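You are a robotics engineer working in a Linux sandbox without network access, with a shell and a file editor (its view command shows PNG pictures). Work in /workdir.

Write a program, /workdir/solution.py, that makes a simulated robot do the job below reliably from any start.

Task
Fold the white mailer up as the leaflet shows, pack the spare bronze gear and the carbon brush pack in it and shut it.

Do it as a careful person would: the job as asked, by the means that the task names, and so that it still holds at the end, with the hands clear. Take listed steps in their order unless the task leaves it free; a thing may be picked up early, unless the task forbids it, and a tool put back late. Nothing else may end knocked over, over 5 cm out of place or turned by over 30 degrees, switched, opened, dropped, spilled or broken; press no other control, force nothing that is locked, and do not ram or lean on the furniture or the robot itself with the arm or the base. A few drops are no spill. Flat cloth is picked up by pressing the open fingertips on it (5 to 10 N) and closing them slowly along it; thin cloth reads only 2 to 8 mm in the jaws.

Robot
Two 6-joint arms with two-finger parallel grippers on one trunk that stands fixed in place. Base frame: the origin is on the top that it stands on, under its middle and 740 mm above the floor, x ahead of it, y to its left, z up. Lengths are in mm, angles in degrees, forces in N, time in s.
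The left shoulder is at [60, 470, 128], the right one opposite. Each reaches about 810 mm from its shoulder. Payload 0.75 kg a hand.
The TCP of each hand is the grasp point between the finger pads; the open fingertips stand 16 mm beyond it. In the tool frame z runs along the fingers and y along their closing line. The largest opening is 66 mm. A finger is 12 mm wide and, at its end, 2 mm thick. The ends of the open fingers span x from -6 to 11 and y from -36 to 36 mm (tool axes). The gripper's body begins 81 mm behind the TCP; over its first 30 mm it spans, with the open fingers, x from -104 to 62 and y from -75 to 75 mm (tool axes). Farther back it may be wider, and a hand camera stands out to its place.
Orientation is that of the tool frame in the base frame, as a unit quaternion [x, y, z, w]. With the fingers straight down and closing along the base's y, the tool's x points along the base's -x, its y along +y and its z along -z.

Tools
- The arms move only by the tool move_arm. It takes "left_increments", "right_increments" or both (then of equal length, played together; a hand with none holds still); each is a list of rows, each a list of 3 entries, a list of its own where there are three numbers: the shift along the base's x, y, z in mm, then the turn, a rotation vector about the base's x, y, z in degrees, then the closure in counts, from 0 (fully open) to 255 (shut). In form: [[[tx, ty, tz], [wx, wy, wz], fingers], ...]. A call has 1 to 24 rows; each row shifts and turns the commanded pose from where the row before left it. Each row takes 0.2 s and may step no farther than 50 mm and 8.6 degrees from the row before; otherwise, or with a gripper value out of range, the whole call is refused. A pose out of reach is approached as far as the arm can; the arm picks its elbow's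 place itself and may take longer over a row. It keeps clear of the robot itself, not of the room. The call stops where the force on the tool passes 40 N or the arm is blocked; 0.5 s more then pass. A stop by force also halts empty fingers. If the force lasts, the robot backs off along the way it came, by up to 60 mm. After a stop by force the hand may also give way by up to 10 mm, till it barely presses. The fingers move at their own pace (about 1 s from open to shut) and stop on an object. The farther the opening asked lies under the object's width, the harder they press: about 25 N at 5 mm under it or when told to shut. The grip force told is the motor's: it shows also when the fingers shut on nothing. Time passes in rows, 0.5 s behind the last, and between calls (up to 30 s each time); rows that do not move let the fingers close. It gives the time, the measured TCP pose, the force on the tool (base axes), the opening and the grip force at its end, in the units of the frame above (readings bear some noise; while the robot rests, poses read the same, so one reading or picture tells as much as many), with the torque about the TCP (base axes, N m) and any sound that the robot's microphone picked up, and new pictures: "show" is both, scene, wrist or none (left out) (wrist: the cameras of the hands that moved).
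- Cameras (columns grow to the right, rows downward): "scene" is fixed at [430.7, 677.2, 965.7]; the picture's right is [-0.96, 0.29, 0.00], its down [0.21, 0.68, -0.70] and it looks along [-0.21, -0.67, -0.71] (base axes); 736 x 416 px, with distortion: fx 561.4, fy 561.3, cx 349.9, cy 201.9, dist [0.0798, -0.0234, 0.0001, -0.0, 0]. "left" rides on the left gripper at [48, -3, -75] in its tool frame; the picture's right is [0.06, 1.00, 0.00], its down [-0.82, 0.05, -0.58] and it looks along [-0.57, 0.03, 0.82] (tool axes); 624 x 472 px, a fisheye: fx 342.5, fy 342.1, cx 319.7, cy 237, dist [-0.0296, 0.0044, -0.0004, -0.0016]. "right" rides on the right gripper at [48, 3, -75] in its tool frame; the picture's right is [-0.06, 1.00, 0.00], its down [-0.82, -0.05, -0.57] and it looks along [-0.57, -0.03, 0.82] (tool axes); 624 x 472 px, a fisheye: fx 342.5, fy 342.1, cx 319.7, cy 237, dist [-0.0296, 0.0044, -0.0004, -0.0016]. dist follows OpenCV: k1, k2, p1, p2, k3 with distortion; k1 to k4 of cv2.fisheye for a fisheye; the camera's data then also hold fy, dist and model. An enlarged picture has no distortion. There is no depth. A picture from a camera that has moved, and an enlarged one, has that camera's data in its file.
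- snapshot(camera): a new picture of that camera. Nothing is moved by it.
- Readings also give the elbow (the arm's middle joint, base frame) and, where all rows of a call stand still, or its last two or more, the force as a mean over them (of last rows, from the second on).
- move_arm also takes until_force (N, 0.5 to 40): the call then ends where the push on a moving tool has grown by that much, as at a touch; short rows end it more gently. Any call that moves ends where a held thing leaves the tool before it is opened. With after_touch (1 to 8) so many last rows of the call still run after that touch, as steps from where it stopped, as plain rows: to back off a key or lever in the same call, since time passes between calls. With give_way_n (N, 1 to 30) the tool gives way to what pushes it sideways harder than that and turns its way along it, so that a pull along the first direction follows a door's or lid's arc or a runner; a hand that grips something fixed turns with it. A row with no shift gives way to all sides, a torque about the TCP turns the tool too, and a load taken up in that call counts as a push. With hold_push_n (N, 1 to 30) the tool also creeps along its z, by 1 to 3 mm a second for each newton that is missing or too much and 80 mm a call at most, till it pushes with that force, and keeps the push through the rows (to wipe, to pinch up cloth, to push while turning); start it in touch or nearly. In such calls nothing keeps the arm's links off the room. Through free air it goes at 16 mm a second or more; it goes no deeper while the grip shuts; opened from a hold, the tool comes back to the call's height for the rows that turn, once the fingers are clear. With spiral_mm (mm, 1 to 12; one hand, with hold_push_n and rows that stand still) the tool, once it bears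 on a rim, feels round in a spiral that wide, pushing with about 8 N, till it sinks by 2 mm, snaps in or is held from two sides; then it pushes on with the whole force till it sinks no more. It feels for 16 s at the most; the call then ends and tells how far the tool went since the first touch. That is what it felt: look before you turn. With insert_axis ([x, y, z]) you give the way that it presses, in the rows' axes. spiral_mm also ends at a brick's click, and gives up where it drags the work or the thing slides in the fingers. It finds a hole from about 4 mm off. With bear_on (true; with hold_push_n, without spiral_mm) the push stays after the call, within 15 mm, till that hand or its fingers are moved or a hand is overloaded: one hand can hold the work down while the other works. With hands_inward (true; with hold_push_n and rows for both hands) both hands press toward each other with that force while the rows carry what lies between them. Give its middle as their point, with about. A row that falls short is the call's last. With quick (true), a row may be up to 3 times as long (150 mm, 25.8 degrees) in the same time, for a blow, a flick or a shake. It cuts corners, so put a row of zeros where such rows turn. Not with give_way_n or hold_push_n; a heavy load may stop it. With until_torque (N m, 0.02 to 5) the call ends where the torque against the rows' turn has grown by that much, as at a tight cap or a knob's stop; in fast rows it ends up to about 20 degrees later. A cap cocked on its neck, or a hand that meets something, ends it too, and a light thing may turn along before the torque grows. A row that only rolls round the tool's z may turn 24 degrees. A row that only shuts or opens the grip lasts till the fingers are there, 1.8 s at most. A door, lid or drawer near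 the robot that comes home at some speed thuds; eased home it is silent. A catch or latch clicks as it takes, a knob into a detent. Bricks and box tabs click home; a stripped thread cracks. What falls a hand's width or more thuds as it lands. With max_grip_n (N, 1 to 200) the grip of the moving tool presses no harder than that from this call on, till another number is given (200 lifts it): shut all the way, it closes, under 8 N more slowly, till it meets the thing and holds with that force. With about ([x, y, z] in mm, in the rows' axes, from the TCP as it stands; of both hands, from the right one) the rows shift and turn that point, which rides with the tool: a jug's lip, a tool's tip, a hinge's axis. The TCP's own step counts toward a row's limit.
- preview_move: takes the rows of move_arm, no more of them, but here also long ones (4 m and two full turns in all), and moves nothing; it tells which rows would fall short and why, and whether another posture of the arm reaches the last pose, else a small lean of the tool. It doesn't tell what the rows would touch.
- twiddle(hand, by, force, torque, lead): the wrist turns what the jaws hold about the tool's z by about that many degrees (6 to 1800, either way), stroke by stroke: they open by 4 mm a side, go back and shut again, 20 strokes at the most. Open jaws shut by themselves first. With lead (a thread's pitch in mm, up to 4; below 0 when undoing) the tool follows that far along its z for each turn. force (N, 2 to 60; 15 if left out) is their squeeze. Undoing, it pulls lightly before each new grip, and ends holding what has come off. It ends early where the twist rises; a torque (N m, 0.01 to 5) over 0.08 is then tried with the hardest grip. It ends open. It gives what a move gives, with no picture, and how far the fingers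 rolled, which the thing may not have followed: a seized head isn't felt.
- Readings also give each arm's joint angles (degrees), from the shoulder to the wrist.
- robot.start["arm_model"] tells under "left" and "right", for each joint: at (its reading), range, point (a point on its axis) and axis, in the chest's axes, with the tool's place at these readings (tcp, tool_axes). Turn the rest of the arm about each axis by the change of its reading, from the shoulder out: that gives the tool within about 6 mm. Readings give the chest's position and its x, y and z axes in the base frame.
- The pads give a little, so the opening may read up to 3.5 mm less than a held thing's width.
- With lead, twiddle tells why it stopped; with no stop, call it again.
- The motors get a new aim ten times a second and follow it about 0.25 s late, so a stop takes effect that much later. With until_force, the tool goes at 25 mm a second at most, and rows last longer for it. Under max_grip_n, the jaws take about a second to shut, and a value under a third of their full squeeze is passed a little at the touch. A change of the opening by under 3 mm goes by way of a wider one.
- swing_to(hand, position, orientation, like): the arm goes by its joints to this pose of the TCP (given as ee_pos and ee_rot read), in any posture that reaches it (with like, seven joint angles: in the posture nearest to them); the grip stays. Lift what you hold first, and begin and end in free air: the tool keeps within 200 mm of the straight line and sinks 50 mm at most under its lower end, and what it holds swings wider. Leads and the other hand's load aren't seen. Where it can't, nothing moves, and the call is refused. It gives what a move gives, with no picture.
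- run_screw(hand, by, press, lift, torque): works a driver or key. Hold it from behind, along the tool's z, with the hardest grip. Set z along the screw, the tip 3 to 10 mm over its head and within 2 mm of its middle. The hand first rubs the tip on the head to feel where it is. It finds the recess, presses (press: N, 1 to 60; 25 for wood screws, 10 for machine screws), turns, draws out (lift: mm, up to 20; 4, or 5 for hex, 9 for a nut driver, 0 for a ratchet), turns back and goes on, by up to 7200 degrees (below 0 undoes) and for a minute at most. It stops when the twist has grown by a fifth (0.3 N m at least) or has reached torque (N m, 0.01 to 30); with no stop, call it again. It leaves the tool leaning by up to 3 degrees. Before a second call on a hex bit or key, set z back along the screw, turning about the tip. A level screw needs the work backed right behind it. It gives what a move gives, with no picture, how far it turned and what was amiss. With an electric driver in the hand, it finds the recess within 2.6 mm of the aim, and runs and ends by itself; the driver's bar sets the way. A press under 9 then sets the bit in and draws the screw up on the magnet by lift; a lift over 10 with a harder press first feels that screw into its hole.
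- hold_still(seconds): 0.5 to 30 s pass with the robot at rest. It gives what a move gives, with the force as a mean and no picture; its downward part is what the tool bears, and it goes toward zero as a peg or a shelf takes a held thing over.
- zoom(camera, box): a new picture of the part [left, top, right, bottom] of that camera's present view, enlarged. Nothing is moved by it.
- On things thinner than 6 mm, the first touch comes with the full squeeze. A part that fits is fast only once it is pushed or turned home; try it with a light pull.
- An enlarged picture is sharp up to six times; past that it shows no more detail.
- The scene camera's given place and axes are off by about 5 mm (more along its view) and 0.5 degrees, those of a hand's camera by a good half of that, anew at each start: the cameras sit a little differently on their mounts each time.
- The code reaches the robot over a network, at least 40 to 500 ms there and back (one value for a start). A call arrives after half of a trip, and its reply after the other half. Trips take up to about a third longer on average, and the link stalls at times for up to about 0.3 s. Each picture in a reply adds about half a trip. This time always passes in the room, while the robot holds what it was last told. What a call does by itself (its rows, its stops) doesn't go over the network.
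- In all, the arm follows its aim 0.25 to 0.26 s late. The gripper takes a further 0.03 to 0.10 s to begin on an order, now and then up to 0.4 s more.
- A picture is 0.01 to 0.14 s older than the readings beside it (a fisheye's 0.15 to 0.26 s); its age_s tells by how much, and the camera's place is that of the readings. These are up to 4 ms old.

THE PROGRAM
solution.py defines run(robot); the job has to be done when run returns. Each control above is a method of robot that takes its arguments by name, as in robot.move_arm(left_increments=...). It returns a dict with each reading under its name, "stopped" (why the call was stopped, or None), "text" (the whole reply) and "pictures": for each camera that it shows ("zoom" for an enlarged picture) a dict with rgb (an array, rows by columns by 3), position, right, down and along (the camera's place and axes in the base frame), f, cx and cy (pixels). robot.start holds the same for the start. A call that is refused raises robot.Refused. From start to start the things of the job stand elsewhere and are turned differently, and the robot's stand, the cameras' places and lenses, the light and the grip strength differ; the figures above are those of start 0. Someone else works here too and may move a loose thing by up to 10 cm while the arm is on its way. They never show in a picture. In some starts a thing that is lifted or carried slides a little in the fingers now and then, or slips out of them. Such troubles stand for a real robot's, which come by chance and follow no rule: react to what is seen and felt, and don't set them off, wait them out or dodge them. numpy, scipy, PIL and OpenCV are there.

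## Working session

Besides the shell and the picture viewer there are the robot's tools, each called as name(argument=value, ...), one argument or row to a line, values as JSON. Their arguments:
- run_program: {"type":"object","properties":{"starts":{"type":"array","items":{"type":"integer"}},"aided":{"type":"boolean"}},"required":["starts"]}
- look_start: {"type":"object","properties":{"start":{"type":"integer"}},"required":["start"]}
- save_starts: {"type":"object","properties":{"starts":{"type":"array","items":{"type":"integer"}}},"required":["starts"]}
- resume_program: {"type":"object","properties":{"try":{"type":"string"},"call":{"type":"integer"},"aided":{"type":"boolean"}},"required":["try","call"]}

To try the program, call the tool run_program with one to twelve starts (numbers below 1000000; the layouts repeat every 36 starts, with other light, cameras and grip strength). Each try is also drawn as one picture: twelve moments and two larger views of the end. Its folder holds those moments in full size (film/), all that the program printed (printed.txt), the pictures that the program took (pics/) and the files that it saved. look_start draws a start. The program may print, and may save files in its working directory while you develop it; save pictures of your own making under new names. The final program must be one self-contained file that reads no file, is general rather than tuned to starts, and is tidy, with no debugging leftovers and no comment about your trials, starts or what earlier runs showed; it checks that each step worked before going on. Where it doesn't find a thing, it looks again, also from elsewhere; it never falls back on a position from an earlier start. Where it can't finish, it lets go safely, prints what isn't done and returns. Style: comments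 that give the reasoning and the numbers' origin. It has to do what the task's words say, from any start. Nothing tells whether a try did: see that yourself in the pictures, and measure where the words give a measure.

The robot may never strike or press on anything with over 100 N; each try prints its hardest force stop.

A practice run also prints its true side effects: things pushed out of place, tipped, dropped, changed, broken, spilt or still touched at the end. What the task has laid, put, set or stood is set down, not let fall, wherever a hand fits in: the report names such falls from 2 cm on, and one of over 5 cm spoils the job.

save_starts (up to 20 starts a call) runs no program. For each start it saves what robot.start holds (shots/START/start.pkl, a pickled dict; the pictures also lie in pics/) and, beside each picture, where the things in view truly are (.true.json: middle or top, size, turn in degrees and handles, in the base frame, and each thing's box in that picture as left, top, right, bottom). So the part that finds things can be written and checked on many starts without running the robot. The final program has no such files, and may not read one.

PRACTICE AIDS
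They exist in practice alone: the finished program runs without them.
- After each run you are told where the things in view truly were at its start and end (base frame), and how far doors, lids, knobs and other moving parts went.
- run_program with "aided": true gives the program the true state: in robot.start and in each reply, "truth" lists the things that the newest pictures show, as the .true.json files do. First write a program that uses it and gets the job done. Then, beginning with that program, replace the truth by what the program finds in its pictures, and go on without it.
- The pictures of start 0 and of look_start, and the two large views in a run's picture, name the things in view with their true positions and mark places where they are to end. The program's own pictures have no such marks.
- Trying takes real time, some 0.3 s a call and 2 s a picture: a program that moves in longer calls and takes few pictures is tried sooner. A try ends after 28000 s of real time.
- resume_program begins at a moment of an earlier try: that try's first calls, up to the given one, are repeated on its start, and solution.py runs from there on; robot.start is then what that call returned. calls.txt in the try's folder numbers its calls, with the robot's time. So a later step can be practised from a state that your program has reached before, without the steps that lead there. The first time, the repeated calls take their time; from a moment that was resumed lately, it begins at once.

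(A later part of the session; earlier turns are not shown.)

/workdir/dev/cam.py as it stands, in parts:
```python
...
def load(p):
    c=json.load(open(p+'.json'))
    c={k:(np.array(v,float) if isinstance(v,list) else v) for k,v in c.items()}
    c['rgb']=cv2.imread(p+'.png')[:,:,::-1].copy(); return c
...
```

```bash
cd /workdir
python3 - <<'E'
import pickle,numpy as np
from scipy.spatial.transform import Rotation as Rot
for s in (32,13):
    st,log=pickle.load(open(f'runs/007_start{s}/log.pkl','rb'))
    ks=set(log[0])
    prev=0
    for d in log:
        h=d['hand']; e=np.array(d[h+'_ee_pos'])-d['cmd'][0]
        ex={k:v for k,v in d.items() if k not in ks and 'mean' not in k}
        if ex or (np.linalg.norm(e)>14 and not prev): print(s,d['n'],h,np.round(e,1),np.round(d['cmd'][0]),d[h+'_joint angles'],ex)
        prev=np.linalg.norm(e)>14
print(ks)
E
```

```text
32 113 right [-0.5 -1.6 -3. ] [286. -33. 148.] [57.2, 33.3, 0.0, 58.3, 13.3, 96.1, -79.6] {"right joints allow a turn about the tool's z of": [250.0, -90.0]}
32 114 right [-0.2 -1.2 -2.8] [286. -33. 148.] [57.2, 33.4, 0.0, 58.2, 13.3, 96.1, -79.6] {"right joints allow a turn about the tool's z of": [250.0, -90.0]}
32 115 right [-42.5  -7.2 -10.2] [390. -19. 166.] [50.9, 55.7, 0.0, 15.8, 19.1, 119.1, -104.4] {'right hand out of reach, approached as far as the arm can': 'row 4 (row 4: the arm is stretched; short by 9.0 mm and 4.0 degrees)', "right joints allow a turn about the tool's z of": [280.0, -70.0]}
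32 116 right [-42.7  -7.2 -11.2] [390. -19. 166.] [50.9, 56.0, 0.0, 15.4, 19.2, 119.4, -104.5] {"right joints allow a turn about the tool's z of": [280.0, -70.0]}
32 117 right [-44.1  -4.4 -16.3] [257. -46. 172.] [77.4, 15.3, 0.0, 85.3, -17.4, 76.6, -39.0] {"right joints allow a turn about the tool's z of": [210.0, -130.0]}
32 118 right [-43.6  -4.8 -16.1] [257. -46. 172.] [77.4, 15.3, 0.0, 85.3, -17.6, 76.7, -38.7] {"right joints allow a turn about the tool's z of": [210.0, -130.0]}
32 119 right [-43.3  -6.7 -14.9] [ 271. -106.  146.] [51.1, 13.4, 0.0, 96.3, 28.5, 80.2, 16.7] {"right joints allow a turn about the tool's z of": [150.0, -190.0]}
32 120 right [-43.6  -6.6 -14.8] [ 271. -106.  146.] [51.1, 13.3, 0.0, 96.4, 28.6, 80.2, 16.7] {"right joints allow a turn about the tool's z of": [150.0, -190.0]}
32 121 right [-43.5  -9.5  -9.7] [271. -76. 166.] [55.9, 16.1, 0.0, 85.5, 22.7, 85.6, -19.4] {"right joints allow a turn about the tool's z of": [190.0, -150.0]}
32 122 right [-43.3  -9.5  -9.7] [271. -76. 166.] [56.0, 16.1, 0.0, 85.5, 22.7, 85.6, -19.4] {"right joints allow a turn about the tool's z of": [190.0, -150.0]}
32 123 right [-42.5  -8.1 -15.6] [249. -51. 145.] [63.1, 13.1, 0.0, 93.5, 17.2, 68.4, 73.6] {"right joints allow a turn about the tool's z of": [100.0, -240.0]}
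32 124 right [-42.4  -8.1 -15.5] [249. -51. 145.] [63.2, 13.1, 0.0, 93.5, 17.2, 68.4, 73.6] {"right joints allow a turn about the tool's z of": [100.0, -240.0]}
32 125 right [-43.8  -8.2  -9.6] [286. -23. 140.] [60.9, 39.7, 0.0, 52.2, 16.5, 107.3, -12.3] {"right joints allow a turn about the tool's z of": [180.0, -160.0]}
32 126 right [-43.4  -7.9  -9.4] [286. -23. 140.] [60.9, 39.9, 0.0, 51.8, 16.5, 107.5, -12.3] {"right joints allow a turn about the tool's z of": [180.0, -160.0]}
32 127 right [-41.7  -7.  -25.1] [293.   5. 184.] [59.0, 38.8, 0.0, 48.3, 23.4, 102.6, 79.0] {"right joints allow a turn about the tool's z of": [90.0, -250.0]}
32 128 right [-41.7  -6.9 -24.8] [293.   5. 184.] [59.0, 38.7, 0.0, 48.3, 23.4, 102.6, 79.0] {"right joints allow a turn about the tool's z of": [90.0, -250.0]}
32 129 right [-43.6  -7.4 -13. ] [ 253. -108.  135.] [63.2, 7.0, 0.0, 102.2, 8.0, 69.7, -13.2] {"right joints allow a turn about the tool's z of": [180.0, -160.0]}
32 130 right [-43.4  -7.8 -13.2] [ 253. -108.  135.] [63.2, 7.0, 0.0, 102.3, 7.9, 69.6, -13.4] {"right joints allow a turn about the tool's z of": [180.0, -160.0]}
32 131 right [-44.7  -6.9  -8.2] [ 242. -164.  140.] [68.7, -23.4, 0.0, 142.4, -16.2, 20.5, -44.4] {"right joints allow a turn about the tool's z of": [220.0, -130.0]}
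32 132 right [-44.3  -7.2  -8.5] [ 242. -164.  140.] [68.5, -23.4, 0.0, 142.6, -16.2, 20.2, -44.7] {"right joints allow a turn about the tool's z of": [220.0, -130.0]}
32 133 right [-43.6  -9.2 -10.5] [213. -21. 154.] [73.4, 20.4, 0.0, 78.4, 6.2, 82.5, 87.5] {"right joints allow a turn about the tool's z of": [80.0, -260.0]}
32 134 right [-43.8  -8.9 -10.5] [213. -21. 154.] [73.4, 20.5, 0.0, 78.3, 6.3, 82.5, 87.5] {"right joints allow a turn about the tool's z of": [80.0, -260.0]}
32 135 right [-43.   -6.8  -5.1] [ 304. -201.  115.] [30.4, -6.1, 0.0, 130.6, 49.1, 55.8, -69.0] {"right joints allow a turn about the tool's z of": [240.0, -100.0]}
32 136 right [-43.3  -6.6  -5. ] [ 304. -201.  115.] [30.4, -6.1, 0.0, 130.6, 49.2, 55.9, -69.0] {"right joints allow a turn about the tool's z of": [240.0, -100.0]}
32 137 right [-45.4  -9.8 -10.5] [330. -52. 148.] [52.3, 26.7, 0.0, 72.3, 20.9, 88.5, -111.5] {"right joints allow a turn about the tool's z of": [280.0, -60.0]}
32 138 right [-44.9  -9.7 -10.1] [330. -52. 148.] [52.3, 26.8, 0.0, 72.1, 20.8, 88.7, -111.5] {"right joints allow a turn about the tool's z of": [280.0, -60.0]}
32 139 right [-42.5  -6.7 -10.3] [ 209. -131.  142.] [80.5, -15.0, 0.0, 131.6, -25.2, 36.0, 17.4] {"right joints allow a turn about the tool's z of": [150.0, -190.0]}
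32 140 right [-42.   -7.2 -10.5] [ 209. -131.  142.] [80.5, -15.0, 0.0, 131.7, -25.6, 36.0, 17.5] {"right joints allow a turn about the tool's z of": [150.0, -190.0]}
32 141 right [-45.2 -10.3  -9.4] [237. -76. 163.] [79.1, 7.2, 0.0, 97.1, -17.6, 72.2, 9.1] {"right joints allow a turn about the tool's z of": [160.0, -180.0]}
32 142 right [-45.   -9.8  -8.9] [237. -76. 163.] [79.1, 7.4, 0.0, 96.8, -17.5, 72.5, 9.1] {"right joints allow a turn about the tool's z of": [160.0, -180.0]}
32 143 right [-45.9 -10.9 -10.7] [261. -19. 120.] [77.8, 16.1, 0.0, 94.1, -20.2, 59.0, -34.0] {"right joints allow a turn about the tool's z of": [210.0, -140.0]}
32 144 right [-46.  -10.2 -10.6] [261. -19. 120.] [77.8, 16.2, 0.0, 94.1, -20.2, 58.9, -34.0] {"right joints allow a turn about the tool's z of": [210.0, -140.0]}
32 145 right [-42.8  -7.2 -10.9] [ 292. -192.  151.] [37.5, -0.2, 0.0, 112.9, 30.7, 76.2, -42.3] {"right joints allow a turn about the tool's z of": [210.0, -130.0]}
32 146 right [-43.4  -7.3 -10.7] [ 292. -192.  151.] [37.5, -0.2, 0.0, 113.0, 30.8, 76.2, -42.3] {"right joints allow a turn about the tool's z of": [210.0, -130.0]}
32 147 right [-44.7  -8.9  -6. ] [304. -84. 129.] [42.6, 10.2, 0.0, 110.5, 54.6, 61.0, 35.9] {"right joints allow a turn about the tool's z of": [140.0, -210.0]}
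32 148 right [-44.6  -8.8  -6.3] [304. -84. 129.] [42.6, 10.3, 0.0, 110.5, 54.7, 61.0, 35.9] {"right joints allow a turn about the tool's z of": [140.0, -210.0]}
32 149 right [-44.8  -7.5 -19.3] [263. -17. 113.] [76.4, 25.4, 0.0, 81.2, -14.6, 73.8, -38.9] {"right joints allow a turn about the tool's z of": [210.0, -130.0]}
32 150 right [-44.5  -8.  -19.4] [263. -17. 113.] [76.4, 25.2, 0.0, 81.6, -14.7, 73.5, -38.9] {"right joints allow a turn about the tool's z of": [210.0, -130.0]}
32 151 right [-42.2  -8.  -10.2] [ 360. -134.  138.] [38.0, 3.9, 0.0, 112.2, 39.3, 52.2, -144.5] {"right joints allow a turn about the tool's z of": [320.0, -30.0]}
32 152 right [-43.3  -7.6 -10.1] [ 360. -134.  138.] [38.0, 3.9, 0.0, 112.4, 39.8, 52.4, -145.0] {"right joints allow a turn about the tool's z of": [320.0, -30.0]}
32 153 right [-46.  -10.  -13.8] [283. -98. 122.] [57.9, -1.3, 0.0, 120.4, 21.0, 36.7, -32.3] {"right joints allow a turn about the tool's z of": [200.0, -140.0]}
32 154 right [-45.9 -10.  -13.7] [283. -98. 122.] [57.9, -1.3, 0.0, 120.4, 20.9, 36.7, -32.2] {"right joints allow a turn about the tool's z of": [200.0, -140.0]}
32 155 right [-45.5 -10.6  -7.6] [ 270. -123.  108.] [60.5, 0.3, 0.0, 116.3, 8.3, 50.7, -18.9] {"right joints allow a turn about the tool's z of": [190.0, -150.0]}
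32 156 right [-45.3 -10.8  -7.6] [ 270. -123.  108.] [60.5, 0.3, 0.0, 116.3, 8.2, 50.8, -18.9] {"right joints allow a turn about the tool's z of": [190.0, -150.0]}
32 157 right [-43.3  -5.2  -6.3] [ 217. -227.  113.] [57.1, -35.3, 0.0, 155.2, 25.9, 22.4, -1.1] {"right joints allow a turn about the tool's z of": [170.0, -170.0]}
32 158 right [-43.5  -5.7  -6.7] [ 217. -227.  113.] [57.1, -35.4, 0.0, 155.4, 25.8, 22.4, -1.0] {"right joints allow a turn about the tool's z of": [170.0, -170.0]}
32 159 right [-43.4 -10.4  -9.2] [209. -46. 140.] [78.4, 15.0, 0.0, 89.2, -6.1, 75.9, 5.6] {"right joints allow a turn about the tool's z of": [170.0, -180.0]}
32 160 right [-42.9  -9.9  -8.9] [209. -46. 140.] [78.4, 15.2, 0.0, 88.9, -6.2, 76.1, 5.6] {"right joints allow a turn about the tool's z of": [170.0, -180.0]}
32 161 right [-44.8  -8.1  -9.7] [325.  -3. 143.] [63.7, 36.3, 0.0, 54.1, 1.8, 94.6, -55.5] {"right joints allow a turn about the tool's z of": [230.0, -120.0]}
32 162 right [-44.9  -7.9  -9.7] [325.  -3. 143.] [63.7, 36.3, 0.0, 54.1, 1.8, 94.6, -56.0] {"right joints allow a turn about the tool's z of": [230.0, -120.0]}
32 163 right [-43.4  -5.6 -18.7] [345. -59. 171.] [58.3, 28.0, 0.0, 64.7, 2.1, 93.4, -60.9] {"right joints allow a turn about the tool's z of": [230.0, -110.0]}
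32 164 right [-43.9  -6.2 -19.4] [345. -59. 171.] [58.3, 28.0, 0.0, 64.9, 2.1, 93.3, -60.9] {"right joints allow a turn about the tool's z of": [230.0, -110.0]}
32 165 right [-44.9  -8.3 -16.5] [250. -39. 116.] [66.8, 10.3, 0.0, 104.6, 12.7, 47.8, -15.0] {"right joints allow a turn about the tool's z of": [190.0, -160.0]}
32 166 right [-45.8 -11.  -16.4] [250. -36. 116.] [67.0, 10.3, 0.0, 104.6, 12.6, 47.8, -14.3] {"right joints allow a turn about the tool's z of": [190.0, -160.0]}
32 167 right [-45.7 -11.9 -14.6] [250. -33. 116.] [67.1, 10.2, 0.0, 104.2, 12.5, 47.8, -14.1] {"right joints allow a turn about the tool's z of": [190.0, -160.0]}
32 168 right [-44.7 -11.2  -9.9] [250. -30. 116.] [67.3, 10.3, 0.0, 103.4, 12.4, 48.0, -13.9] {"right joints allow a turn about the tool's z of": [190.0, -160.0]}
32 169 right [-45.7 -10.7  -9.7] [250. -27. 116.] [67.6, 10.8, 0.0, 102.7, 12.2, 48.2, -13.5] {"right joints allow a turn about the tool's z of": [180.0, -160.0]}
32 170 right [-45.  -10.7  -9.4] [250. -24. 116.] [67.7, 11.3, 0.0, 101.9, 12.1, 48.5, -13.2] {"right joints allow a turn about the tool's z of": [180.0, -160.0]}
32 171 right [-45.   -7.5  -9.4] [250. -27. 116.] [67.7, 11.3, 0.0, 101.8, 12.1, 48.5, -13.2] {"right joints allow a turn about the tool's z of": [180.0, -160.0]}
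32 172 right [-46.2  -6.4 -12. ] [250. -30. 116.] [67.7, 11.3, 0.0, 102.2, 12.1, 48.5, -13.4] {"right joints allow a turn about the tool's z of": [190.0, -160.0]}
32 173 right [-46.4  -8.  -16.4] [250. -33. 116.] [67.5, 11.3, 0.0, 103.1, 12.2, 48.3, -13.8] {"right joints allow a turn about the tool's z of": [190.0, -160.0]}
32 174 right [-46.3  -7.4 -16.3] [250. -36. 116.] [67.3, 10.8, 0.0, 103.7, 12.4, 48.2, -14.0] {"right joints allow a turn about the tool's z of": [190.0, -160.0]}
32 175 right [-45.8  -7.7 -15.1] [250. -39. 116.] [67.0, 10.3, 0.0, 104.3, 12.5, 48.1, -14.4] {"right joints allow a turn about the tool's z of": [190.0, -160.0]}
32 176 right [-45.9  -7.3 -15.7] [251. -42. 116.] [66.8, 9.9, 0.0, 104.9, 12.6, 48.0, -14.7] {"right joints allow a turn about the tool's z of": [190.0, -160.0]}
32 177 right [-45.5  -6.9 -16.3] [251. -45. 116.] [66.6, 9.5, 0.0, 105.5, 12.7, 47.7, -15.0] {"right joints allow a turn about the tool's z of": [190.0, -160.0]}
32 178 right [-46.1  -7.5 -15.8] [251. -48. 116.] [66.5, 9.0, 0.0, 106.3, 12.8, 47.6, -15.3] {"right joints allow a turn about the tool's z of": [190.0, -160.0]}
32 179 right [-45.7  -7.1 -15.6] [251. -51. 116.] [66.2, 8.5, 0.0, 106.8, 12.9, 47.5, -15.6] {"right joints allow a turn about the tool's z of": [190.0, -160.0]}
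32 180 right [-45.1  -7.7 -15.1] [251. -54. 116.] [65.9, 8.0, 0.0, 107.5, 13.1, 47.5, -16.0] {"right joints allow a turn about the tool's z of": [190.0, -160.0]}
32 181 right [-44.8 -10.7 -14.9] [251. -51. 116.] [65.9, 7.9, 0.0, 107.5, 13.1, 47.4, -16.0] {"right joints allow a turn about the tool's z of": [190.0, -160.0]}
32 182 right [-45.1 -12.  -13.5] [251. -48. 116.] [66.0, 7.9, 0.0, 107.2, 13.1, 47.4, -15.7] {"right joints allow a turn about the tool's z of": [190.0, -160.0]}
32 183 right [-44.6 -11.2  -9.8] [251. -45. 116.] [66.2, 8.0, 0.0, 106.6, 13.0, 47.4, -15.4] {"right joints allow a turn about the tool's z of": [190.0, -160.0]}
32 184 right [-44.8 -11.1  -9.4] [251. -42. 116.] [66.5, 8.4, 0.0, 105.9, 12.8, 47.5, -15.0] {"right joints allow a turn about the tool's z of": [190.0, -160.0]}
32 185 right [-45.1 -10.7  -9.6] [250. -39. 116.] [66.7, 8.9, 0.0, 105.2, 12.7, 47.6, -14.7] {"right joints allow a turn about the tool's z of": [190.0, -160.0]}
32 186 right [-44.9  -9.5  -9.5] [247. -40. 116.] [67.2, 8.9, 0.0, 105.2, 12.5, 47.7, -14.1] {"right joints allow a turn about the tool's z of": [190.0, -160.0]}
32 187 right [-44.3  -8.5  -9.6] [244. -40. 116.] [67.5, 8.9, 0.0, 105.2, 12.4, 47.7, -13.7] {"right joints allow a turn about the tool's z of": [190.0, -160.0]}
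32 188 right [-44.1  -8.  -10.6] [241. -40. 116.] [68.0, 8.9, 0.0, 105.4, 12.2, 47.5, -13.2] {"right joints allow a turn about the tool's z of": [180.0, -160.0]}
32 189 right [-44.4  -9.  -13. ] [238. -40. 116.] [68.3, 8.9, 0.0, 105.8, 12.1, 47.3, -12.8] {"right joints allow a turn about the tool's z of": [180.0, -160.0]}
32 190 right [-44.5  -8.3 -13.9] [235. -40. 116.] [68.8, 8.9, 0.0, 106.0, 11.9, 47.2, -12.3] {"right joints allow a turn about the tool's z of": [180.0, -160.0]}
32 191 right [-47.   -8.4 -13.8] [238. -40. 116.] [68.8, 8.9, 0.0, 106.0, 11.9, 47.2, -12.4] {"right joints allow a turn about the tool's z of": [180.0, -160.0]}
32 192 right [-47.2  -9.8 -13.8] [241. -40. 116.] [68.3, 8.9, 0.0, 106.0, 12.0, 47.2, -12.9] {"right joints allow a turn about the tool's z of": [180.0, -160.0]}
32 193 right [-47.3  -9.7 -11.8] [244. -40. 116.] [67.9, 8.9, 0.0, 105.7, 12.2, 47.4, -13.4] {"right joints allow a turn about the tool's z of": [190.0, -160.0]}
32 194 right [-46.6 -10.1 -10.9] [247. -40. 116.] [67.4, 8.9, 0.0, 105.5, 12.4, 47.5, -14.0] {"right joints allow a turn about the tool's z of": [190.0, -160.0]}
32 195 right [-46.7  -9.6  -9.6] [250. -39. 116.] [67.0, 9.0, 0.0, 105.1, 12.5, 47.7, -14.3] {"right joints allow a turn about the tool's z of": [190.0, -160.0]}
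32 196 right [-46.2  -9.9  -9.4] [253. -39. 116.] [66.6, 9.2, 0.0, 104.7, 12.6, 48.0, -14.9] {"right joints allow a turn about the tool's z of": [190.0, -160.0]}
32 197 right [-46.   -9.2  -9.3] [256. -39. 116.] [66.2, 9.6, 0.0, 104.2, 12.7, 48.2, -15.3] {"right joints allow a turn about the tool's z of": [190.0, -160.0]}
32 198 right [-45.8  -9.8  -9.3] [259. -39. 116.] [65.7, 9.8, 0.0, 103.9, 12.9, 48.4, -15.9] {"right joints allow a turn about the tool's z of": [190.0, -160.0]}
32 199 right [-46.6  -9.9  -8.9] [262. -39. 116.] [65.4, 9.9, 0.0, 103.7, 13.0, 48.6, -16.2] {"right joints allow a turn about the tool's z of": [190.0, -160.0]}
32 200 right [-46.9  -9.7  -9.9] [265. -39. 116.] [65.0, 10.2, 0.0, 103.4, 13.2, 48.7, -16.7] {"right joints allow a turn about the tool's z of": [190.0, -150.0]}
32 201 right [-43.6  -9.5  -9.8] [262. -39. 116.] [65.0, 10.2, 0.0, 103.4, 13.2, 48.7, -16.6] {"right joints allow a turn about the tool's z of": [190.0, -160.0]}
32 202 right [-44.   -7.8  -9.6] [259. -39. 116.] [65.5, 10.2, 0.0, 103.4, 13.1, 48.6, -16.0] {"right joints allow a turn about the tool's z of": [190.0, -160.0]}
32 203 right [-44.1  -7.6 -10.9] [256. -39. 116.] [65.9, 10.2, 0.0, 103.6, 13.0, 48.4, -15.6] {"right joints allow a turn about the tool's z of": [190.0, -160.0]}
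32 204 right [-43.2  -7.8 -12.5] [253. -39. 116.] [66.2, 10.2, 0.0, 103.9, 12.9, 48.2, -15.3] {"right joints allow a turn about the tool's z of": [190.0, -160.0]}
< truncated lines 93-135 >
..., 0.0, 77.1, 2.0, 81.7, 94.8] {"right joints allow a turn about the tool's z of": [80.0, -270.0]}
13 135 right [0.9 1.9 1. ] [ 193. -228.  115.] [44.4, -30.6, 0.0, 151.9, 51.1, 31.3, -58.1] {"right joints allow a turn about the tool's z of": [230.0, -110.0]}
13 136 right [0.2 2.2 1. ] [ 193. -228.  115.] [44.4, -30.6, 0.0, 152.0, 51.6, 31.4, -58.1] {"right joints allow a turn about the tool's z of": [230.0, -110.0]}
13 137 right [-1.7 -0.2 -1.1] [ 280. -104.  148.] [47.5, 13.9, 0.0, 91.2, 26.2, 77.2, -114.7] {"right joints allow a turn about the tool's z of": [290.0, -60.0]}
13 138 right [-1.5 -0.  -1.2] [ 280. -104.  148.] [47.5, 13.9, 0.0, 91.1, 26.2, 77.2, -114.9] {"right joints allow a turn about the tool's z of": [290.0, -60.0]}
13 139 right [ 0.4 -1.8 -1.3] [ 137. -125.  142.] [94.5, -9.0, 0.0, 125.1, -40.5, 52.9, 41.9] {"right joints allow a turn about the tool's z of": [130.0, -210.0]}
13 140 right [ 1.1 -1.5 -1. ] [ 137. -125.  142.] [94.5, -8.9, 0.0, 125.0, -40.8, 53.1, 42.0] {"right joints allow a turn about the tool's z of": [130.0, -210.0]}
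13 141 right [-0.4 -1.6 -2. ] [185. -86. 163.] [80.6, 8.5, 0.0, 93.9, -18.1, 77.8, 15.1] {"right joints allow a turn about the tool's z of": [160.0, -190.0]}
13 142 right [-0.3 -1.  -1.5] [185. -86. 163.] [80.6, 8.7, 0.0, 93.6, -18.0, 78.1, 15.1] {"right joints allow a turn about the tool's z of": [160.0, -190.0]}
13 143 right [-1.4 -2.3 -1.2] [231. -45. 120.] [76.1, 16.4, 0.0, 91.5, -20.4, 66.3, -31.6] {"right joints allow a turn about the tool's z of": [200.0, -140.0]}
13 144 right [-1.3 -2.  -1.3] [231. -45. 120.] [76.1, 16.5, 0.0, 91.5, -20.4, 66.3, -31.6] {"right joints allow a turn about the tool's z of": [200.0, -140.0]}
13 145 right [ 1.3  2.8 -0.3] [ 186. -215.  151.] [43.6, -21.6, 0.0, 133.3, 35.4, 58.2, -36.0] {"right joints allow a turn about the tool's z of": [210.0, -140.0]}
13 146 right [ 0.1  2.5 -0.5] [ 186. -215.  151.] [43.6, -21.8, 0.0, 133.6, 35.7, 58.3, -36.0] {"right joints allow a turn about the tool's z of": [210.0, -140.0]}
13 147 right [-2.1 -2.6 -1.9] [ 242. -122.  129.] [48.4, -7.1, 0.0, 130.3, 57.0, 34.3, 36.3] {"right joints allow a turn about the tool's z of": [130.0, -210.0]}
13 148 right [-1.7 -2.3 -1.8] [ 242. -122.  129.] [48.4, -7.0, 0.0, 130.2, 57.0, 34.2, 36.3] {"right joints allow a turn about the tool's z of": [130.0, -210.0]}
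13 149 right [-1.7 -0.2 -1.3] [233. -43. 113.] [72.6, 22.9, 0.0, 81.2, -10.9, 77.4, -38.0] {"right joints allow a turn about the tool's z of": [210.0, -130.0]}
13 150 right [-0.4 -0.4 -1. ] [233. -43. 113.] [72.6, 22.9, 0.0, 81.2, -11.2, 77.4, -38.1] {"right joints allow a turn about the tool's z of": [210.0, -130.0]}
13 151 right [ 0.8  2.2 -1.7] [ 272. -190.  138.] [41.0, -13.4, 0.0, 130.0, 34.5, 40.0, -137.7] {"right joints allow a turn about the tool's z of": [310.0, -30.0]}
13 152 right [-0.1  2.7 -1.4] [ 272. -190.  138.] [41.0, -13.5, 0.0, 130.2, 35.1, 40.1, -137.9] {"right joints allow a turn about the tool's z of": [310.0, -30.0]}
13 153 right [-1.1 -1.3  0. ] [ 218. -126.  122.] [67.9, -10.2, 0.0, 129.1, -9.8, 28.4, 5.4] {"right joints allow a turn about the tool's z of": [170.0, -180.0]}
13 154 right [-0.7 -1.3  0. ] [ 218. -126.  122.] [67.9, -10.2, 0.0, 129.1, -10.1, 28.4, 5.5] {"right joints allow a turn about the tool's z of": [170.0, -180.0]}
13 155 right [-0.1 -1.2  1. ] [ 195. -143.  108.] [68.7, -7.1, 0.0, 123.7, -2.9, 45.1, 1.7] {"right joints allow a turn about the tool's z of": [170.0, -170.0]}
13 156 right [-0.7 -1.1  1.3] [ 195. -143.  108.] [68.7, -7.0, 0.0, 123.6, -2.6, 45.3, 1.7] {"right joints allow a turn about the tool's z of": [170.0, -170.0]}
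13 157 right [-0.2  3.1  1.8] [ 103. -215.  113.] [109.6, -26.5, 0.0, 150.4, -56.4, 49.8, 114.9] {"right joints allow a turn about the tool's z of": [60.0, -290.0]}
13 158 right [0.6 2.9 1.6] [ 103. -215.  113.] [109.6, -26.6, 0.0, 150.5, -56.7, 49.9, 114.9] {"right joints allow a turn about the tool's z of": [60.0, -290.0]}
13 159 right [-0.4 -1.3 -1.4] [172. -48. 140.] [77.9, 15.4, 0.0, 87.0, -6.2, 76.3, 10.9] {"right joints allow a turn about the tool's z of": [160.0, -180.0]}
13 160 right [-0.7 -0.5 -0.8] [172. -48. 140.] [77.9, 15.6, 0.0, 86.6, -6.1, 76.6, 10.8] {"right joints allow a turn about the tool's z of": [160.0, -180.0]}
13 161 right [-0.3 -0.5 -1.8] [295. -58. 143.] [57.5, 25.4, 0.0, 71.1, 6.6, 85.6, -56.0] {"right joints allow a turn about the tool's z of": [230.0, -110.0]}
13 162 right [-0.5 -0.  -1.6] [295. -58. 143.] [57.5, 25.5, 0.0, 70.9, 6.8, 85.7, -56.0] {"right joints allow a turn about the tool's z of": [230.0, -110.0]}
13 163 right [ 2.3  3.2 -7.1] [ 291. -117.  171.] [53.6, 15.6, 0.0, 81.9, 6.8, 85.5, -60.1] {"right joints allow a turn about the tool's z of": [230.0, -110.0]}
13 164 right [ 1.2  3.3 -8.1] [ 291. -117.  171.] [53.6, 15.5, 0.0, 82.2, 7.0, 85.3, -60.2] {"right joints allow a turn about the tool's z of": [230.0, -110.0]}
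13 165 right [-0.4  1.4 -6.2] [213. -59. 116.] [70.0, 5.4, 0.0, 110.2, -0.7, 40.3, 2.0] {"right joints allow a turn about the tool's z of": [170.0, -170.0]}
13 166 right [-1.4 -1.6 -6.1] [214. -56. 116.] [69.9, 5.3, 0.0, 110.3, -0.7, 40.2, 2.0] {"right joints allow a turn about the tool's z of": [170.0, -170.0]}
13 167 right [-1.6 -1.8 -2.5] [215. -53. 116.] [69.9, 5.3, 0.0, 109.7, -0.7, 40.2, 2.0] {"right joints allow a turn about the tool's z of": [170.0, -170.0]}
13 168 right [-1.6 -1.1 -0.3] [216. -50. 116.] [69.9, 5.6, 0.0, 109.0, -0.7, 40.3, 2.0] {"right joints allow a turn about the tool's z of": [170.0, -170.0]}
13 169 right [-1.7 -1.3 -1.5] [217. -48. 116.] [69.9, 6.1, 0.0, 108.4, -0.7, 40.4, 2.0] {"right joints allow a turn about the tool's z of": [170.0, -170.0]}
13 170 right [-1.2 -1.1 -1.2] [218. -45. 116.] [69.9, 6.7, 0.0, 107.6, -0.7, 40.6, 1.9] {"right joints allow a turn about the tool's z of": [170.0, -170.0]}
13 171 right [ 0.1  1.8 -1.1] [217. -48. 116.] [69.9, 6.7, 0.0, 107.6, -0.7, 40.6, 1.9] {"right joints allow a turn about the tool's z of": [170.0, -170.0]}
13 172 right [-0.   2.  -4.4] [216. -50. 116.] [69.9, 6.7, 0.0, 108.1, -0.7, 40.6, 2.0] {"right joints allow a turn about the tool's z of": [170.0, -170.0]}
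13 173 right [-0.1  1.4 -7.4] [215. -53. 116.] [69.9, 6.5, 0.0, 108.9, -0.7, 40.4, 2.0] {"right joints allow a turn about the tool's z of": [170.0, -170.0]}
13 174 right [-0.2  1.2 -7.7] [214. -56. 116.] [69.9, 6.0, 0.0, 109.6, -0.7, 40.2, 2.0] {"right joints allow a turn about the tool's z of": [170.0, -170.0]}
13 175 right [ 0.1  1.4 -7.5] [213. -59. 116.] [69.9, 5.5, 0.0, 110.3, -0.7, 40.0, 2.0] {"right joints allow a turn about the tool's z of": [170.0, -170.0]}
13 176 right [ 0.1  1.5 -7.2] [212. -62. 116.] [69.9, 4.9, 0.0, 111.0, -0.7, 39.9, 2.0] {"right joints allow a turn about the tool's z of": [170.0, -170.0]}
13 177 right [ 0.   1.6 -6.8] [211. -64. 116.] [69.9, 4.4, 0.0, 111.6, -0.7, 39.8, 2.0] {"right joints allow a turn about the tool's z of": [170.0, -170.0]}
13 178 right [ 0.2  1.2 -6.2] [209. -67. 116.] [69.9, 3.8, 0.0, 112.2, -0.7, 39.7, 2.0] {"right joints allow a turn about the tool's z of": [170.0, -170.0]}
13 179 right [ 0.6  1.8 -5.8] [208. -70. 116.] [69.9, 3.4, 0.0, 112.8, -0.7, 39.6, 2.0] {"right joints allow a turn about the tool's z of": [170.0, -170.0]}
13 180 right [ 0.6  1.3 -5.7] [207. -73. 116.] [69.9, 2.8, 0.0, 113.5, -0.7, 39.5, 2.0] {"right joints allow a turn about the tool's z of": [170.0, -170.0]}
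13 181 right [-0.6 -1.7 -5.9] [208. -70. 116.] [69.9, 2.8, 0.0, 113.5, -0.7, 39.5, 2.0] {"right joints allow a turn about the tool's z of": [170.0, -170.0]}
13 182 right [-0.8 -1.6 -2.6] [209. -67. 116.] [69.9, 2.8, 0.0, 113.0, -0.7, 39.5, 2.0] {"right joints allow a turn about the tool's z of": [170.0, -170.0]}
13 183 right [-0.8 -1.1 -0.2] [211. -64. 116.] [69.9, 3.0, 0.0, 112.3, -0.7, 39.6, 2.0] {"right joints allow a turn about the tool's z of": [170.0, -170.0]}
13 184 right [-0.9 -1.8 -1. ] [212. -62. 116.] [69.9, 3.5, 0.0, 111.8, -0.8, 39.6, 2.0] {"right joints allow a turn about the tool's z of": [170.0, -170.0]}
13 185 right [-0.8 -1.1 -0.7] [213. -59. 116.] [69.9, 4.1, 0.0, 111.0, -0.8, 39.8, 2.0] {"right joints allow a turn about the tool's z of": [170.0, -170.0]}
13 186 right [ 0.1 -1.3 -0.5] [210. -58. 116.] [70.2, 4.1, 0.0, 110.9, -1.0, 39.9, 2.5] {"right joints allow a turn about the tool's z of": [170.0, -180.0]}
13 187 right [ 0.2 -1.4 -0.4] [207. -57. 116.] [70.7, 4.1, 0.0, 110.9, -1.3, 39.9, 3.3] {"right joints allow a turn about the tool's z of": [170.0, -180.0]}
13 188 right [ 0.1 -1.5 -0.8] [204. -55. 116.] [71.2, 4.2, 0.0, 110.9, -1.7, 39.9, 3.9] {"right joints allow a turn about the tool's z of": [170.0, -180.0]}
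13 189 right [ 0.3 -1.2 -0.7] [202. -54. 116.] [71.7, 4.2, 0.0, 110.8, -2.0, 39.9, 4.6] {"right joints allow a turn about the tool's z of": [170.0, -180.0]}
13 190 right [ 0.4 -1.4 -0.4] [199. -53. 116.] [72.1, 4.2, 0.0, 110.8, -2.3, 40.0, 5.3] {"right joints allow a turn about the tool's z of": [170.0, -180.0]}
13 191 right [-1.2 -0.8 -1.2] [202. -54. 116.] [72.0, 4.3, 0.0, 110.8, -2.2, 40.0, 4.9] {"right joints allow a turn about the tool's z of": [170.0, -180.0]}
13 192 right [-0.8 -0.6 -1.2] [204. -55. 116.] [71.4, 4.4, 0.0, 110.7, -1.9, 40.0, 4.2] {"right joints allow a turn about the tool's z of": [170.0, -180.0]}
13 193 right [-1.  -0.1 -1.3] [207. -57. 116.] [71.0, 4.4, 0.0, 110.7, -1.6, 40.0, 3.6] {"right joints allow a turn about the tool's z of": [170.0, -180.0]}
13 194 right [-0.4 -0.3 -1.2] [210. -58. 116.] [70.4, 4.4, 0.0, 110.7, -1.3, 40.0, 2.7] {"right joints allow a turn about the tool's z of": [170.0, -180.0]}
13 195 right [-0.2 -0.4 -1.2] [213. -59. 116.] [69.9, 4.4, 0.0, 110.7, -0.9, 39.9, 2.0] {"right joints allow a turn about the tool's z of": [170.0, -170.0]}
13 196 right [-0.6  0.1 -1.3] [216. -60. 116.] [69.5, 4.4, 0.0, 110.7, -0.6, 39.9, 1.4] {"right joints allow a turn about the tool's z of": [170.0, -170.0]}
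13 197 right [-0.7  0.2 -1.2] [218. -61. 116.] [69.0, 4.4, 0.0, 110.7, -0.3, 39.9, 0.8] {"right joints allow a turn about the tool's z of": [170.0, -170.0]}
13 198 right [-1.1  0.2 -1.5] [221. -62. 116.] [68.6, 4.4, 0.0, 110.7, 0.0, 39.9, 0.2] {"right joints allow a turn about the tool's z of": [170.0, -170.0]}
13 199 right [-1.   0.4 -1.1] [224. -63. 116.] [68.1, 4.4, 0.0, 110.7, 0.3, 39.9, -0.5] {"right joints allow a turn about the tool's z of": [170.0, -170.0]}
13 200 right [-1.   0.5 -1.3] [227. -64. 116.] [67.6, 4.4, 0.0, 110.7, 0.7, 39.9, -1.4] {"right joints allow a turn about the tool's z of": [170.0, -170.0]}
13 201 right [ 0.9 -0.3 -1.2] [224. -63. 116.] [67.7, 4.4, 0.0, 110.7, 0.7, 39.9, -1.0] {"right joints allow a turn about the tool's z of": [170.0, -170.0]}
13 202 right [ 0.3 -0.  -1.4] [221. -62. 116.] [68.3, 4.4, 0.0, 110.7, 0.3, 39.9, -0.1] {"right joints allow a turn about the tool's z of": [170.0, -170.0]}
13 203 right [ 1.2 -0.3 -1.2] [218. -61. 116.] [68.6, 4.4, 0.0, 110.7, 0.1, 39.9, 0.3] {"right joints allow a turn about the tool's z of": [170.0, -170.0]}
13 204 right [ 0.5  0.  -1.4] [216. -60. 116.] [69.2, 4.4, 0.0, 110.7, -0.3, 39.9, 1.2] {"right joints allow a turn about the tool's z of": [170.0, -170.0]}
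13 205 right [ 0.4 -0.1 -1. ] [213. -59. 116.] [69.8, 4.4, 0.0, 110.6, -0.6, 39.9, 1.9] {"right joints allow a turn about the tool's z of": [170.0, -170.0]}
13 206 right [-0.1 -1.  -4.5] [213. -59. 119.] [69.8, 4.4, 0.0, 110.6, -0.7, 40.3, 1.9] {"right joints allow a turn about the tool's z of": [170.0, -170.0]}
13 207 right [-0.  -1.5 -7. ] [213. -59. 122.] [69.8, 4.4, 0.0, 110.4, -0.7, 40.8, 1.9] {"right joints allow a turn about the tool's z of": [170.0, -170.0]}
13 208 right [ 0.3 -1.  -7.7] [213. -59. 125.] [69.8, 4.4, 0.0, 110.0, -0.7, 41.4, 1.9] {"right joints allow a turn about the tool's z of": [170.0, -170.0]}
13 209 right [ 0.3 -1.4 -9.3] [213. -59. 128.] [69.8, 4.4, 0.0, 109.6, -0.8, 42.0, 2.1] {"right joints allow a turn about the tool's z of": [170.0, -170.0]}
13 210 right [  0.3  -1.6 -11.9] [213. -59. 131.] [69.8, 4.4, 0.0, 109.4, -0.9, 42.5, 2.1] {"right joints allow a turn about the tool's z of": [170.0, -170.0]}
13 211 right [ 0.3 -1.3 -8.5] [213. -59. 128.] [69.8, 4.3, 0.0, 109.4, -0.9, 42.4, 2.1] {"right joints allow a turn about the tool's z of": [170.0, -170.0]}
13 212 right [ 0.9  0.7 -4.4] [213. -59. 125.] [69.8, 4.3, 0.0, 109.4, -0.9, 41.8, 2.1] {"right joints allow a turn about the tool's z of": [170.0, -170.0]}
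13 213 right [ 1.   1.2 -1.9] [213. -59. 122.] [69.8, 4.3, 0.0, 109.6, -1.0, 41.2, 2.2] {"right joints allow a turn about the tool's z of": [170.0, -170.0]}
13 214 right [ 1.   1.1 -0.1] [213. -59. 119.] [69.9, 4.3, 0.0, 109.9, -1.0, 40.7, 2.3] {"right joints allow a turn about the tool's z of": [170.0, -170.0]}
13 215 right [0.7 1.4 1.9] [213. -59. 116.] [69.9, 4.3, 0.0, 110.2, -1.0, 40.2, 2.3] {"right joints allow a turn about the tool's z of": [170.0, -170.0]}
13 216 right [0.6 1.2 2.9] [213. -59. 113.] [69.9, 4.4, 0.0, 110.7, -1.0, 39.6, 2.3] {"right joints allow a turn about the tool's z of": [170.0, -170.0]}
13 217 right [0.8 1.6 3.6] [213. -59. 110.] [69.9, 4.6, 0.0, 110.8, -1.0, 39.0, 2.3] {"right joints allow a turn about the tool's z of": [170.0, -170.0]}
13 218 right [0.6 1.3 4.2] [213. -59. 107.] [69.9, 4.7, 0.0, 111.2, -1.0, 38.5, 2.3] {"right joints allow a turn about the tool's z of": [170.0, -170.0]}
13 219 right [0.5 1.3 3.5] [213. -59. 104.] [69.9, 5.1, 0.0, 111.5, -1.0, 37.9, 2.3] {"right joints allow a turn about the tool's z of": [170.0, -170.0]}
13 220 right [0.4 1.7 4. ] [213. -59. 101.] [69.9, 5.3, 0.0, 111.7, -1.0, 37.4, 2.3] {"right joints allow a turn about the tool's z of": [170.0, -170.0]}
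13 221 right [-0.   0.6 -0.4] [213. -59. 104.] [69.9, 5.4, 0.0, 111.9, -1.1, 37.6, 2.3] {"right joints allow a turn about the tool's z of": [170.0, -170.0]}
13 222 right [-0.4 -0.9 -3.9] [213. -59. 107.] [69.9, 5.4, 0.0, 111.9, -1.1, 38.1, 2.4] {"right joints allow a turn about the tool's z of": [170.0, -170.0]}
13 223 right [-0.5 -2.2 -7. ] [213. -59. 110.] [69.9, 5.3, 0.0, 111.7, -1.1, 38.6, 2.4] {"right joints allow a turn about the tool's z of": [170.0, -170.0]}
13 224 right [-0.3 -2.4 -8.9] [213. -59. 113.] [69.9, 5.3, 0.0, 111.4, -1.1, 39.2, 2.4] {"right joints allow a turn about the tool's z of": [170.0, -170.0]}
13 225 right [-0.5 -1.3 -9.2] [213. -59. 116.] [69.9, 5.3, 0.0, 110.9, -1.1, 39.8, 2.4] {"right joints allow a turn about the tool's z of": [170.0, -170.0]}
{'left_elbow', 'right_elbow', 'chest axes', 'left_force', "left joints allow a turn about the tool's z of", 'left_ee_rot', 'right_gripper_force', 'pic', 'right_force', 'right_moment', 'n', 'left_ee_pos', 'right_width', 'clock', 'left_joint angles', 'hand', 'chest position', 'left_moment', 'right_ee_pos', 'truth', 'cmd', 'stopped', 'right_joint angles', 'left_gripper_force', 'right_ee_rot', 'left_width'}
```

```bash
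cd /workdir
cat > dev/kin.py <<'E'
import numpy as np
from scipy.spatial.transform import Rotation as Rot
J6=[0,1,3,4,5,6]
def rodr(a,t):
    K=np.array([[0,-a[2],a[1]],[a[2],0,-a[0]],[-a[1],a[0],0]]); return np.eye(3)+np.sin(t)*K+(1-np.cos(t))*K@K
class Kin:
    def __init__(s,start,h):
        m=start['arm_model'][h]; C=np.array(start['chest axes']).T; c=np.array(start['chest position'])
        C=np.eye(3); c=np.array([0,0,128.])
        s.at=np.radians(np.array(m['at'])[J6]); s.pt=np.array(m['point'])[J6]@C.T+c
        s.ax=np.array(m['axis'])[J6]@C.T; s.ax/=np.linalg.norm(s.ax,axis=1)[:,None]
        s.p=C@m['tcp']+c; s.R=Rot.from_matrix(C@np.array(m['tool_axes']).T).as_matrix()
    def fk(s,q,full=False):
        R=np.eye(3);t=np.zeros(3);ax=[];pt=[]
        for i in range(6):
            ax.append(R@s.ax[i]);pt.append(R@s.pt[i]+t)
            Ri=rodr(s.ax[i],q[i]-s.at[i]); t=R@(s.pt[i]-Ri@s.pt[i])+t; R=R@Ri
        p=R@s.p+t; R=R@s.R
        if not full: return p,R
        ax=np.array(ax);pt=np.array(pt)
        return p,R,np.vstack([np.cross(ax,p-pt).T,ax.T]),ax,pt
    def ik(s,p,R,q):
        q=np.array(q,float)
        for _ in range(30):
            p1,R1,J,_,_=s.fk(q,True)
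            e=np.r_[p-p1,Rot.from_matrix(R@R1.T).as_rotvec()]
            d=np.linalg.solve(J,e); q+=d*min(1,.3/(abs(d).max()+1e-12))
            if abs(d).max()<1e-6: break
        return q
E
cat > /tmp/r.py <<'E'
import sys,pickle; sys.path.insert(0,'/workdir/dev')
from kin import *
np.set_printoptions(precision=2,suppress=True,linewidth=150)
import cv2
rowsim=[]
for s in (13,32):
    st,log=pickle.load(open(f'runs/007_start{s}/log.pkl','rb'))
    for h in('left','right'):
        K=Kin(st,h); E=[];D=[];T=[];Q=[]
        if s==13: print(np.round(np.array([K.fk(np.zeros(6),True)[k] for k in(3,4)]),2).reshape(2,-1),K.fk(np.zeros(6)))
        for d in log:
            if d['hand']!=h or (s==32 and d['n']>114): continue
            q=np.radians(np.array(d[h+'_joint angles'])[J6]); p,R,J,_,_=K.fk(q,True)
            E.append(np.r_[p-d[h+'_ee_pos'],(Rot.from_matrix(R)*Rot.from_quat(d[h+'_ee_rot']).inv()).as_rotvec(degrees=True)])
            qm=K.ik(np.array(d[h+'_ee_pos']),Rot.from_quat(d[h+'_ee_rot']).as_matrix(),q)
            qc=K.ik(*d['cmd'],q); D.append(np.degrees(qc-qm));Q.append(np.degrees(qc))
            F=np.array(d.get(h+'_mean force',d[h+'_force'])); T.append(J.T@np.r_[F/1000,d[h+'_moment']]*[1,1,1,1,1,1])
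        if len(E)<20: continue
        E=np.array(E);D=np.array(D);T=np.array(T);Q=np.array(Q)
        print(s,h,'fk err',E.mean(0),E.std(0))
        dq=np.diff(Q,axis=0)[1:51:2]
        for k,nm in((0,'after move'),(1,'after rest')):
            Dk=D[2+k:52:2]
            print('  ',nm,'lag+',np.array([Dk[dq[:,j]>2,j].mean() for j in range(6)]),'lag-',np.array([Dk[dq[:,j]<-2,j].mean() for j in range(6)]),'sd',np.array([Dk[dq[:,j]>2,j].std() for j in range(6)]))
        print('   slow p5',np.percentile(D[53:],5,axis=0),'p95',np.percentile(D[53:],95,axis=0))
        print('   tau/deg',np.array([np.polyfit(D[:,j],T[:,j],1) for j in range(6)]).T)
E
python3 /tmp/r.py 2>&1 | head -50
```

```text
[[  0.     0.    -1.     0.     1.     0.     0.     1.     0.    -0.    -0.    -1.     0.     1.    -0.     0.    -0.    -1.  ]
 [ 60.   470.    80.    60.   470.   128.   119.59 470.02 428.05 119.57 469.97 628.01 119.61 470.05 727.98 119.55 469.97 832.69]] (array([119.55, 470.01, 927.7 ]), array([[ 1.,  0., -0.],
       [-0.,  1.,  0.],
       [ 0., -0.,  1.]]))
13 left fk err [ 0.09  0.02  0.04 -0.01 -0.    0.  ] [0.25 0.2  0.27 0.06 0.06 0.07]
   after move lag+ [ 0.08  0.31 -0.02 -0.07 -0.2   0.18] lag- [-0.07 -0.5  -0.69 -0.67 -0.46 -0.21] sd [0.38 0.6  0.53 0.51 0.84 0.71]
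   after rest lag+ [ 0.07  0.14 -0.07 -0.21 -0.32  0.01] lag- [-0.08 -0.49 -0.36 -0.54 -0.42 -0.1 ] sd [0.37 0.48 0.51 0.5  0.76 0.68]
   slow p5 [ 0.1  -1.04 -1.01 -1.17 -0.73  0.68] p95 [ 0.69  0.52 -0.08 -0.64 -0.18  1.31]
   tau/deg [[-0.3  -0.42 -2.03  0.05 -0.24  0.  ]
 [ 0.12  0.36 -0.48 -0.04  0.05 -0.01]]
[[   0.      0.      1.     -0.      1.      0.     -0.      1.      0.      0.      0.      1.     -0.      1.      0.      0.     -0.      1.  ]
 [  60.   -470.     80.     60.   -470.    128.    119.56 -470.01  428.07  119.64 -470.03  628.1   119.62 -470.04  728.08  119.57 -470.01  832.78]] (array([ 119.55, -469.97,  927.79]), array([[ 1., -0., -0.],
       [ 0.,  1., -0.],
       [ 0.,  0.,  1.]]))
13 right fk err [-0.06  0.02  0.05  0.01 -0.    0.01] [0.23 0.22 0.29 0.07 0.05 0.06]
   after move lag+ [ 0.05  0.05  0.43  0.35 -0.18 -0.18] lag- [-0.06 -0.69 -0.21 -0.48 -0.05  0.1 ] sd [0.35 0.45 0.6  0.8  0.8  1.08]
   after rest lag+ [ 0.04 -0.02  0.33  0.2  -0.29 -0.27] lag- [-0.06 -0.65 -0.03 -0.34 -0.07  0.14] sd [0.32 0.47 0.54 0.83 0.8  1.1 ]
   slow p5 [-0.04 -1.14 -0.63 -0.68 -0.03  0.41] p95 [ 0.26  0.31  0.33 -0.23  0.55  0.95]
   tau/deg [[-0.01 -0.55 -3.29 -0.07  0.21  0.03]
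 [-0.07  0.32  0.65 -0.03  0.39  0.01]]
32 left fk err [-0.02  0.02  0.   -0.    0.01 -0.  ] [0.26 0.19 0.29 0.06 0.06 0.05]
   after move lag+ [ 0.57  0.7   0.94  0.73 -1.84  0.43] lag- [ 0.51  0.25  0.1  -0.88 -1.97 -0.74] sd [0.33 0.65 0.79 1.54 1.17 1.25]
   after rest lag+ [ 0.56  0.59  0.86  0.6  -2.    0.4 ] lag- [ 0.54  0.27  0.28 -0.76 -1.94 -0.65] sd [0.32 0.62 0.74 1.44 1.19 1.18]
   slow p5 [ 0.43 -0.61 -0.05 -1.7  -2.53  1.03] p95 [ 0.98  0.92  1.07 -1.18 -2.    1.72]
   tau/deg [[-0.53 -0.5  -2.05  0.04  0.28  0.01]
 [ 0.36  0.53  1.44 -0.02  0.66 -0.01]]
```

```bash
cd /workdir; cat > /tmp/r.py <<'E'
import sys,pickle; sys.path.insert(0,'/workdir/dev')
from kin import *
np.set_printoptions(precision=1,suppress=True,linewidth=150)
for s,h in ((32,'left'),):
    st,log=pickle.load(open(f'runs/007_start{s}/log.pkl','rb'))
    K=Kin(st,h); qp=None
    for d in log[1:52:2]:
        q=np.radians(np.array(d[h+'_joint angles'])[J6]); p,R,J,_,_=K.fk(q,True)
        qc=K.ik(*d['cmd'],q)
        print(d['n'],p-d['cmd'][0],(Rot.from_matrix(R@d['cmd'][1].T)).as_rotvec(degrees=True),'lag',np.degrees(qc-q),'dir',np.sign(qc-qp).astype(int) if qp is not None else '',[k[:40] for k in d if k not in log[1]]); qp=qc
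E
python3 /tmp/r.py 2>&1 | head -50
```

```text
1 [ 0.2  2.4 10.9] [0.8 1.  0.1] lag [ 0.7  0.6  2.2 -1.3 -4.   1.5] dir  []
3 [0.5 1.1 7.4] [-0.6  0.9 -0.5] lag [ 1.3  0.3  1.2  0.  -2.9 -0. ] dir [-1 -1  1  1  1  1] []
5 [-1.3  4.2  6.3] [ 1.   1.9 -0.4] lag [ 0.6 -0.1  1.4  0.4 -3.5 -1. ] dir [ 1  1 -1 -1  1 -1] []
7 [0.6 2.1 2.9] [ 0.6  1.7 -0.3] lag [ 1.2  0.1  0.9 -2.8 -1.6  3.1] dir [ 1 -1  1 -1 -1  1] []
9 [-1.9  2.7  5.8] [ 0.3  1.6 -0.4] lag [ 0.5 -0.1  1.  -0.1 -2.6 -0.4] dir [-1  1 -1  1  1 -1] []
11 [-1.3  1.6  6.2] [-0.4  1.   0.5] lag [ 0.5  0.4  0.3 -1.  -1.1 -0.4] dir [ 1  1 -1 -1  1  1] []
13 [-0.6  0.4  8.1] [ 1.7  0.7 -0.7] lag [-0.4  0.1  2.2  2.4 -2.5 -3.1] dir [-1 -1  1  1 -1 -1] []
15 [0.4 4.5 5.2] [-0.2 -0.4 -0.2] lag [ 0.2  1.2 -0.6  0.3 -0.2  0.4] dir [ 1  1 -1 -1  1  1] []
17 [-1.3  2.2  6.3] [-0.4 -0.   0.3] lag [ 0.5  1.3  0.2  0.3 -1.1 -0.9] dir [-1 -1  1  1 -1 -1] []
19 [-2.2  5.2  2.5] [-0.2 -0.1  0.7] lag [ 0.1  1.5 -1.3 -0.   0.3 -0.4] dir [ 1  1 -1 -1 -1  1] []
21 [-1.   4.4  5.2] [0.  1.8 0.7] lag [ 0.9  0.2  0.3 -1.2 -1.8  0.1] dir [-1  1 -1 -1  1 -1] []
23 [ 2.   4.4 -1.8] [0.5 1.1 0.1] lag [ 0.9 -0.1 -0.4 -0.7 -0.5  0.9] dir [ 1 -1  1 -1 -1  1] []
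25 [-1.7  3.9  5.2] [ 1.1  1.8 -0.5] lag [ 0.4 -0.5  1.5 -0.1 -3.1  0. ] dir [-1  1 -1  1  1 -1] []
27 [-0.7  3.   6.7] [-0.7 -0.   0.1] lag [ 1.   1.4  0.1  0.1 -1.5 -0.3] dir [-1 -1  1  1 -1  1] []
29 [-4.6  2.7  6.5] [-0.8  1.   0.4] lag [ 0.8  1.3 -0.5 -0.2 -1.7 -0.8] dir [-1  1 -1  1  1 -1] []
31 [-2.6  3.8  4. ] [1.1 1.8 0.2] lag [ 0.4 -0.2  0.8 -0.7 -2.6 -0.5] dir [ 1  1 -1 -1  1 -1] []
33 [-1.1  3.3 -3. ] [ 2.   2.1 -0.8] lag [ 0.4 -1.4  1.6  0.  -3.3  0.2] dir [-1 -1  1  1 -1 -1] []
35 [-2.6  4.  -3.6] [ 1.2  2.2 -0.4] lag [ 0.7 -0.5  0.2 -1.9 -1.6  1.7] dir [ 1 -1  1 -1  1  1] []
37 [-2.1  0.8  6.5] [-0.  -0.1 -0.4] lag [-0.2  0.9  0.7  0.6 -1.4 -0.7] dir [-1 -1  1  1 -1  1] []
39 [-1.6  5.4  2. ] [-0.3 -0.6 -0. ] lag [-0.1  1.4 -1.5  0.4  0.6 -0.1] dir [ 1  1 -1 -1  1  1] []
41 [-0.3  1.5  2.7] [0.7 1.7 0.3] lag [ 0.9 -0.1  1.  -2.1 -1.9  1.8] dir [ 1 -1  1 -1 -1 -1] []
43 [-2.7  3.5  0.5] [ 1.   2.  -0.5] lag [ 0.8 -0.3  0.7 -1.5 -2.4  1.6] dir [-1 -1 -1  1  1 -1] []
45 [-2.4  1.   8.9] [ 0.9  0.9 -1.3] lag [ 0.3  0.9  1.7  4.2 -3.4 -4. ] dir [-1 -1  1  1 -1 -1] []
47 [-1.   5.7  4.3] [ 1.1  1.5 -0.3] lag [ 0.7  0.3  0.8 -1.3 -2.5  1.7] dir [ 1  1 -1 -1  1  1] []
49 [-2.   0.6  9.5] [-0.6  0.3 -0.5] lag [ 0.5  1.4  0.8  0.8 -2.2 -1.5] dir [-1 -1  1  1 -1  1] []
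51 [-3.2  4.7  5.8] [ 1.1  2.1 -0.5] lag [ 0.8  0.5  1.2  0.7 -4.1 -1.2] dir [ 1  1 -1 -1 -1 -1] []
```

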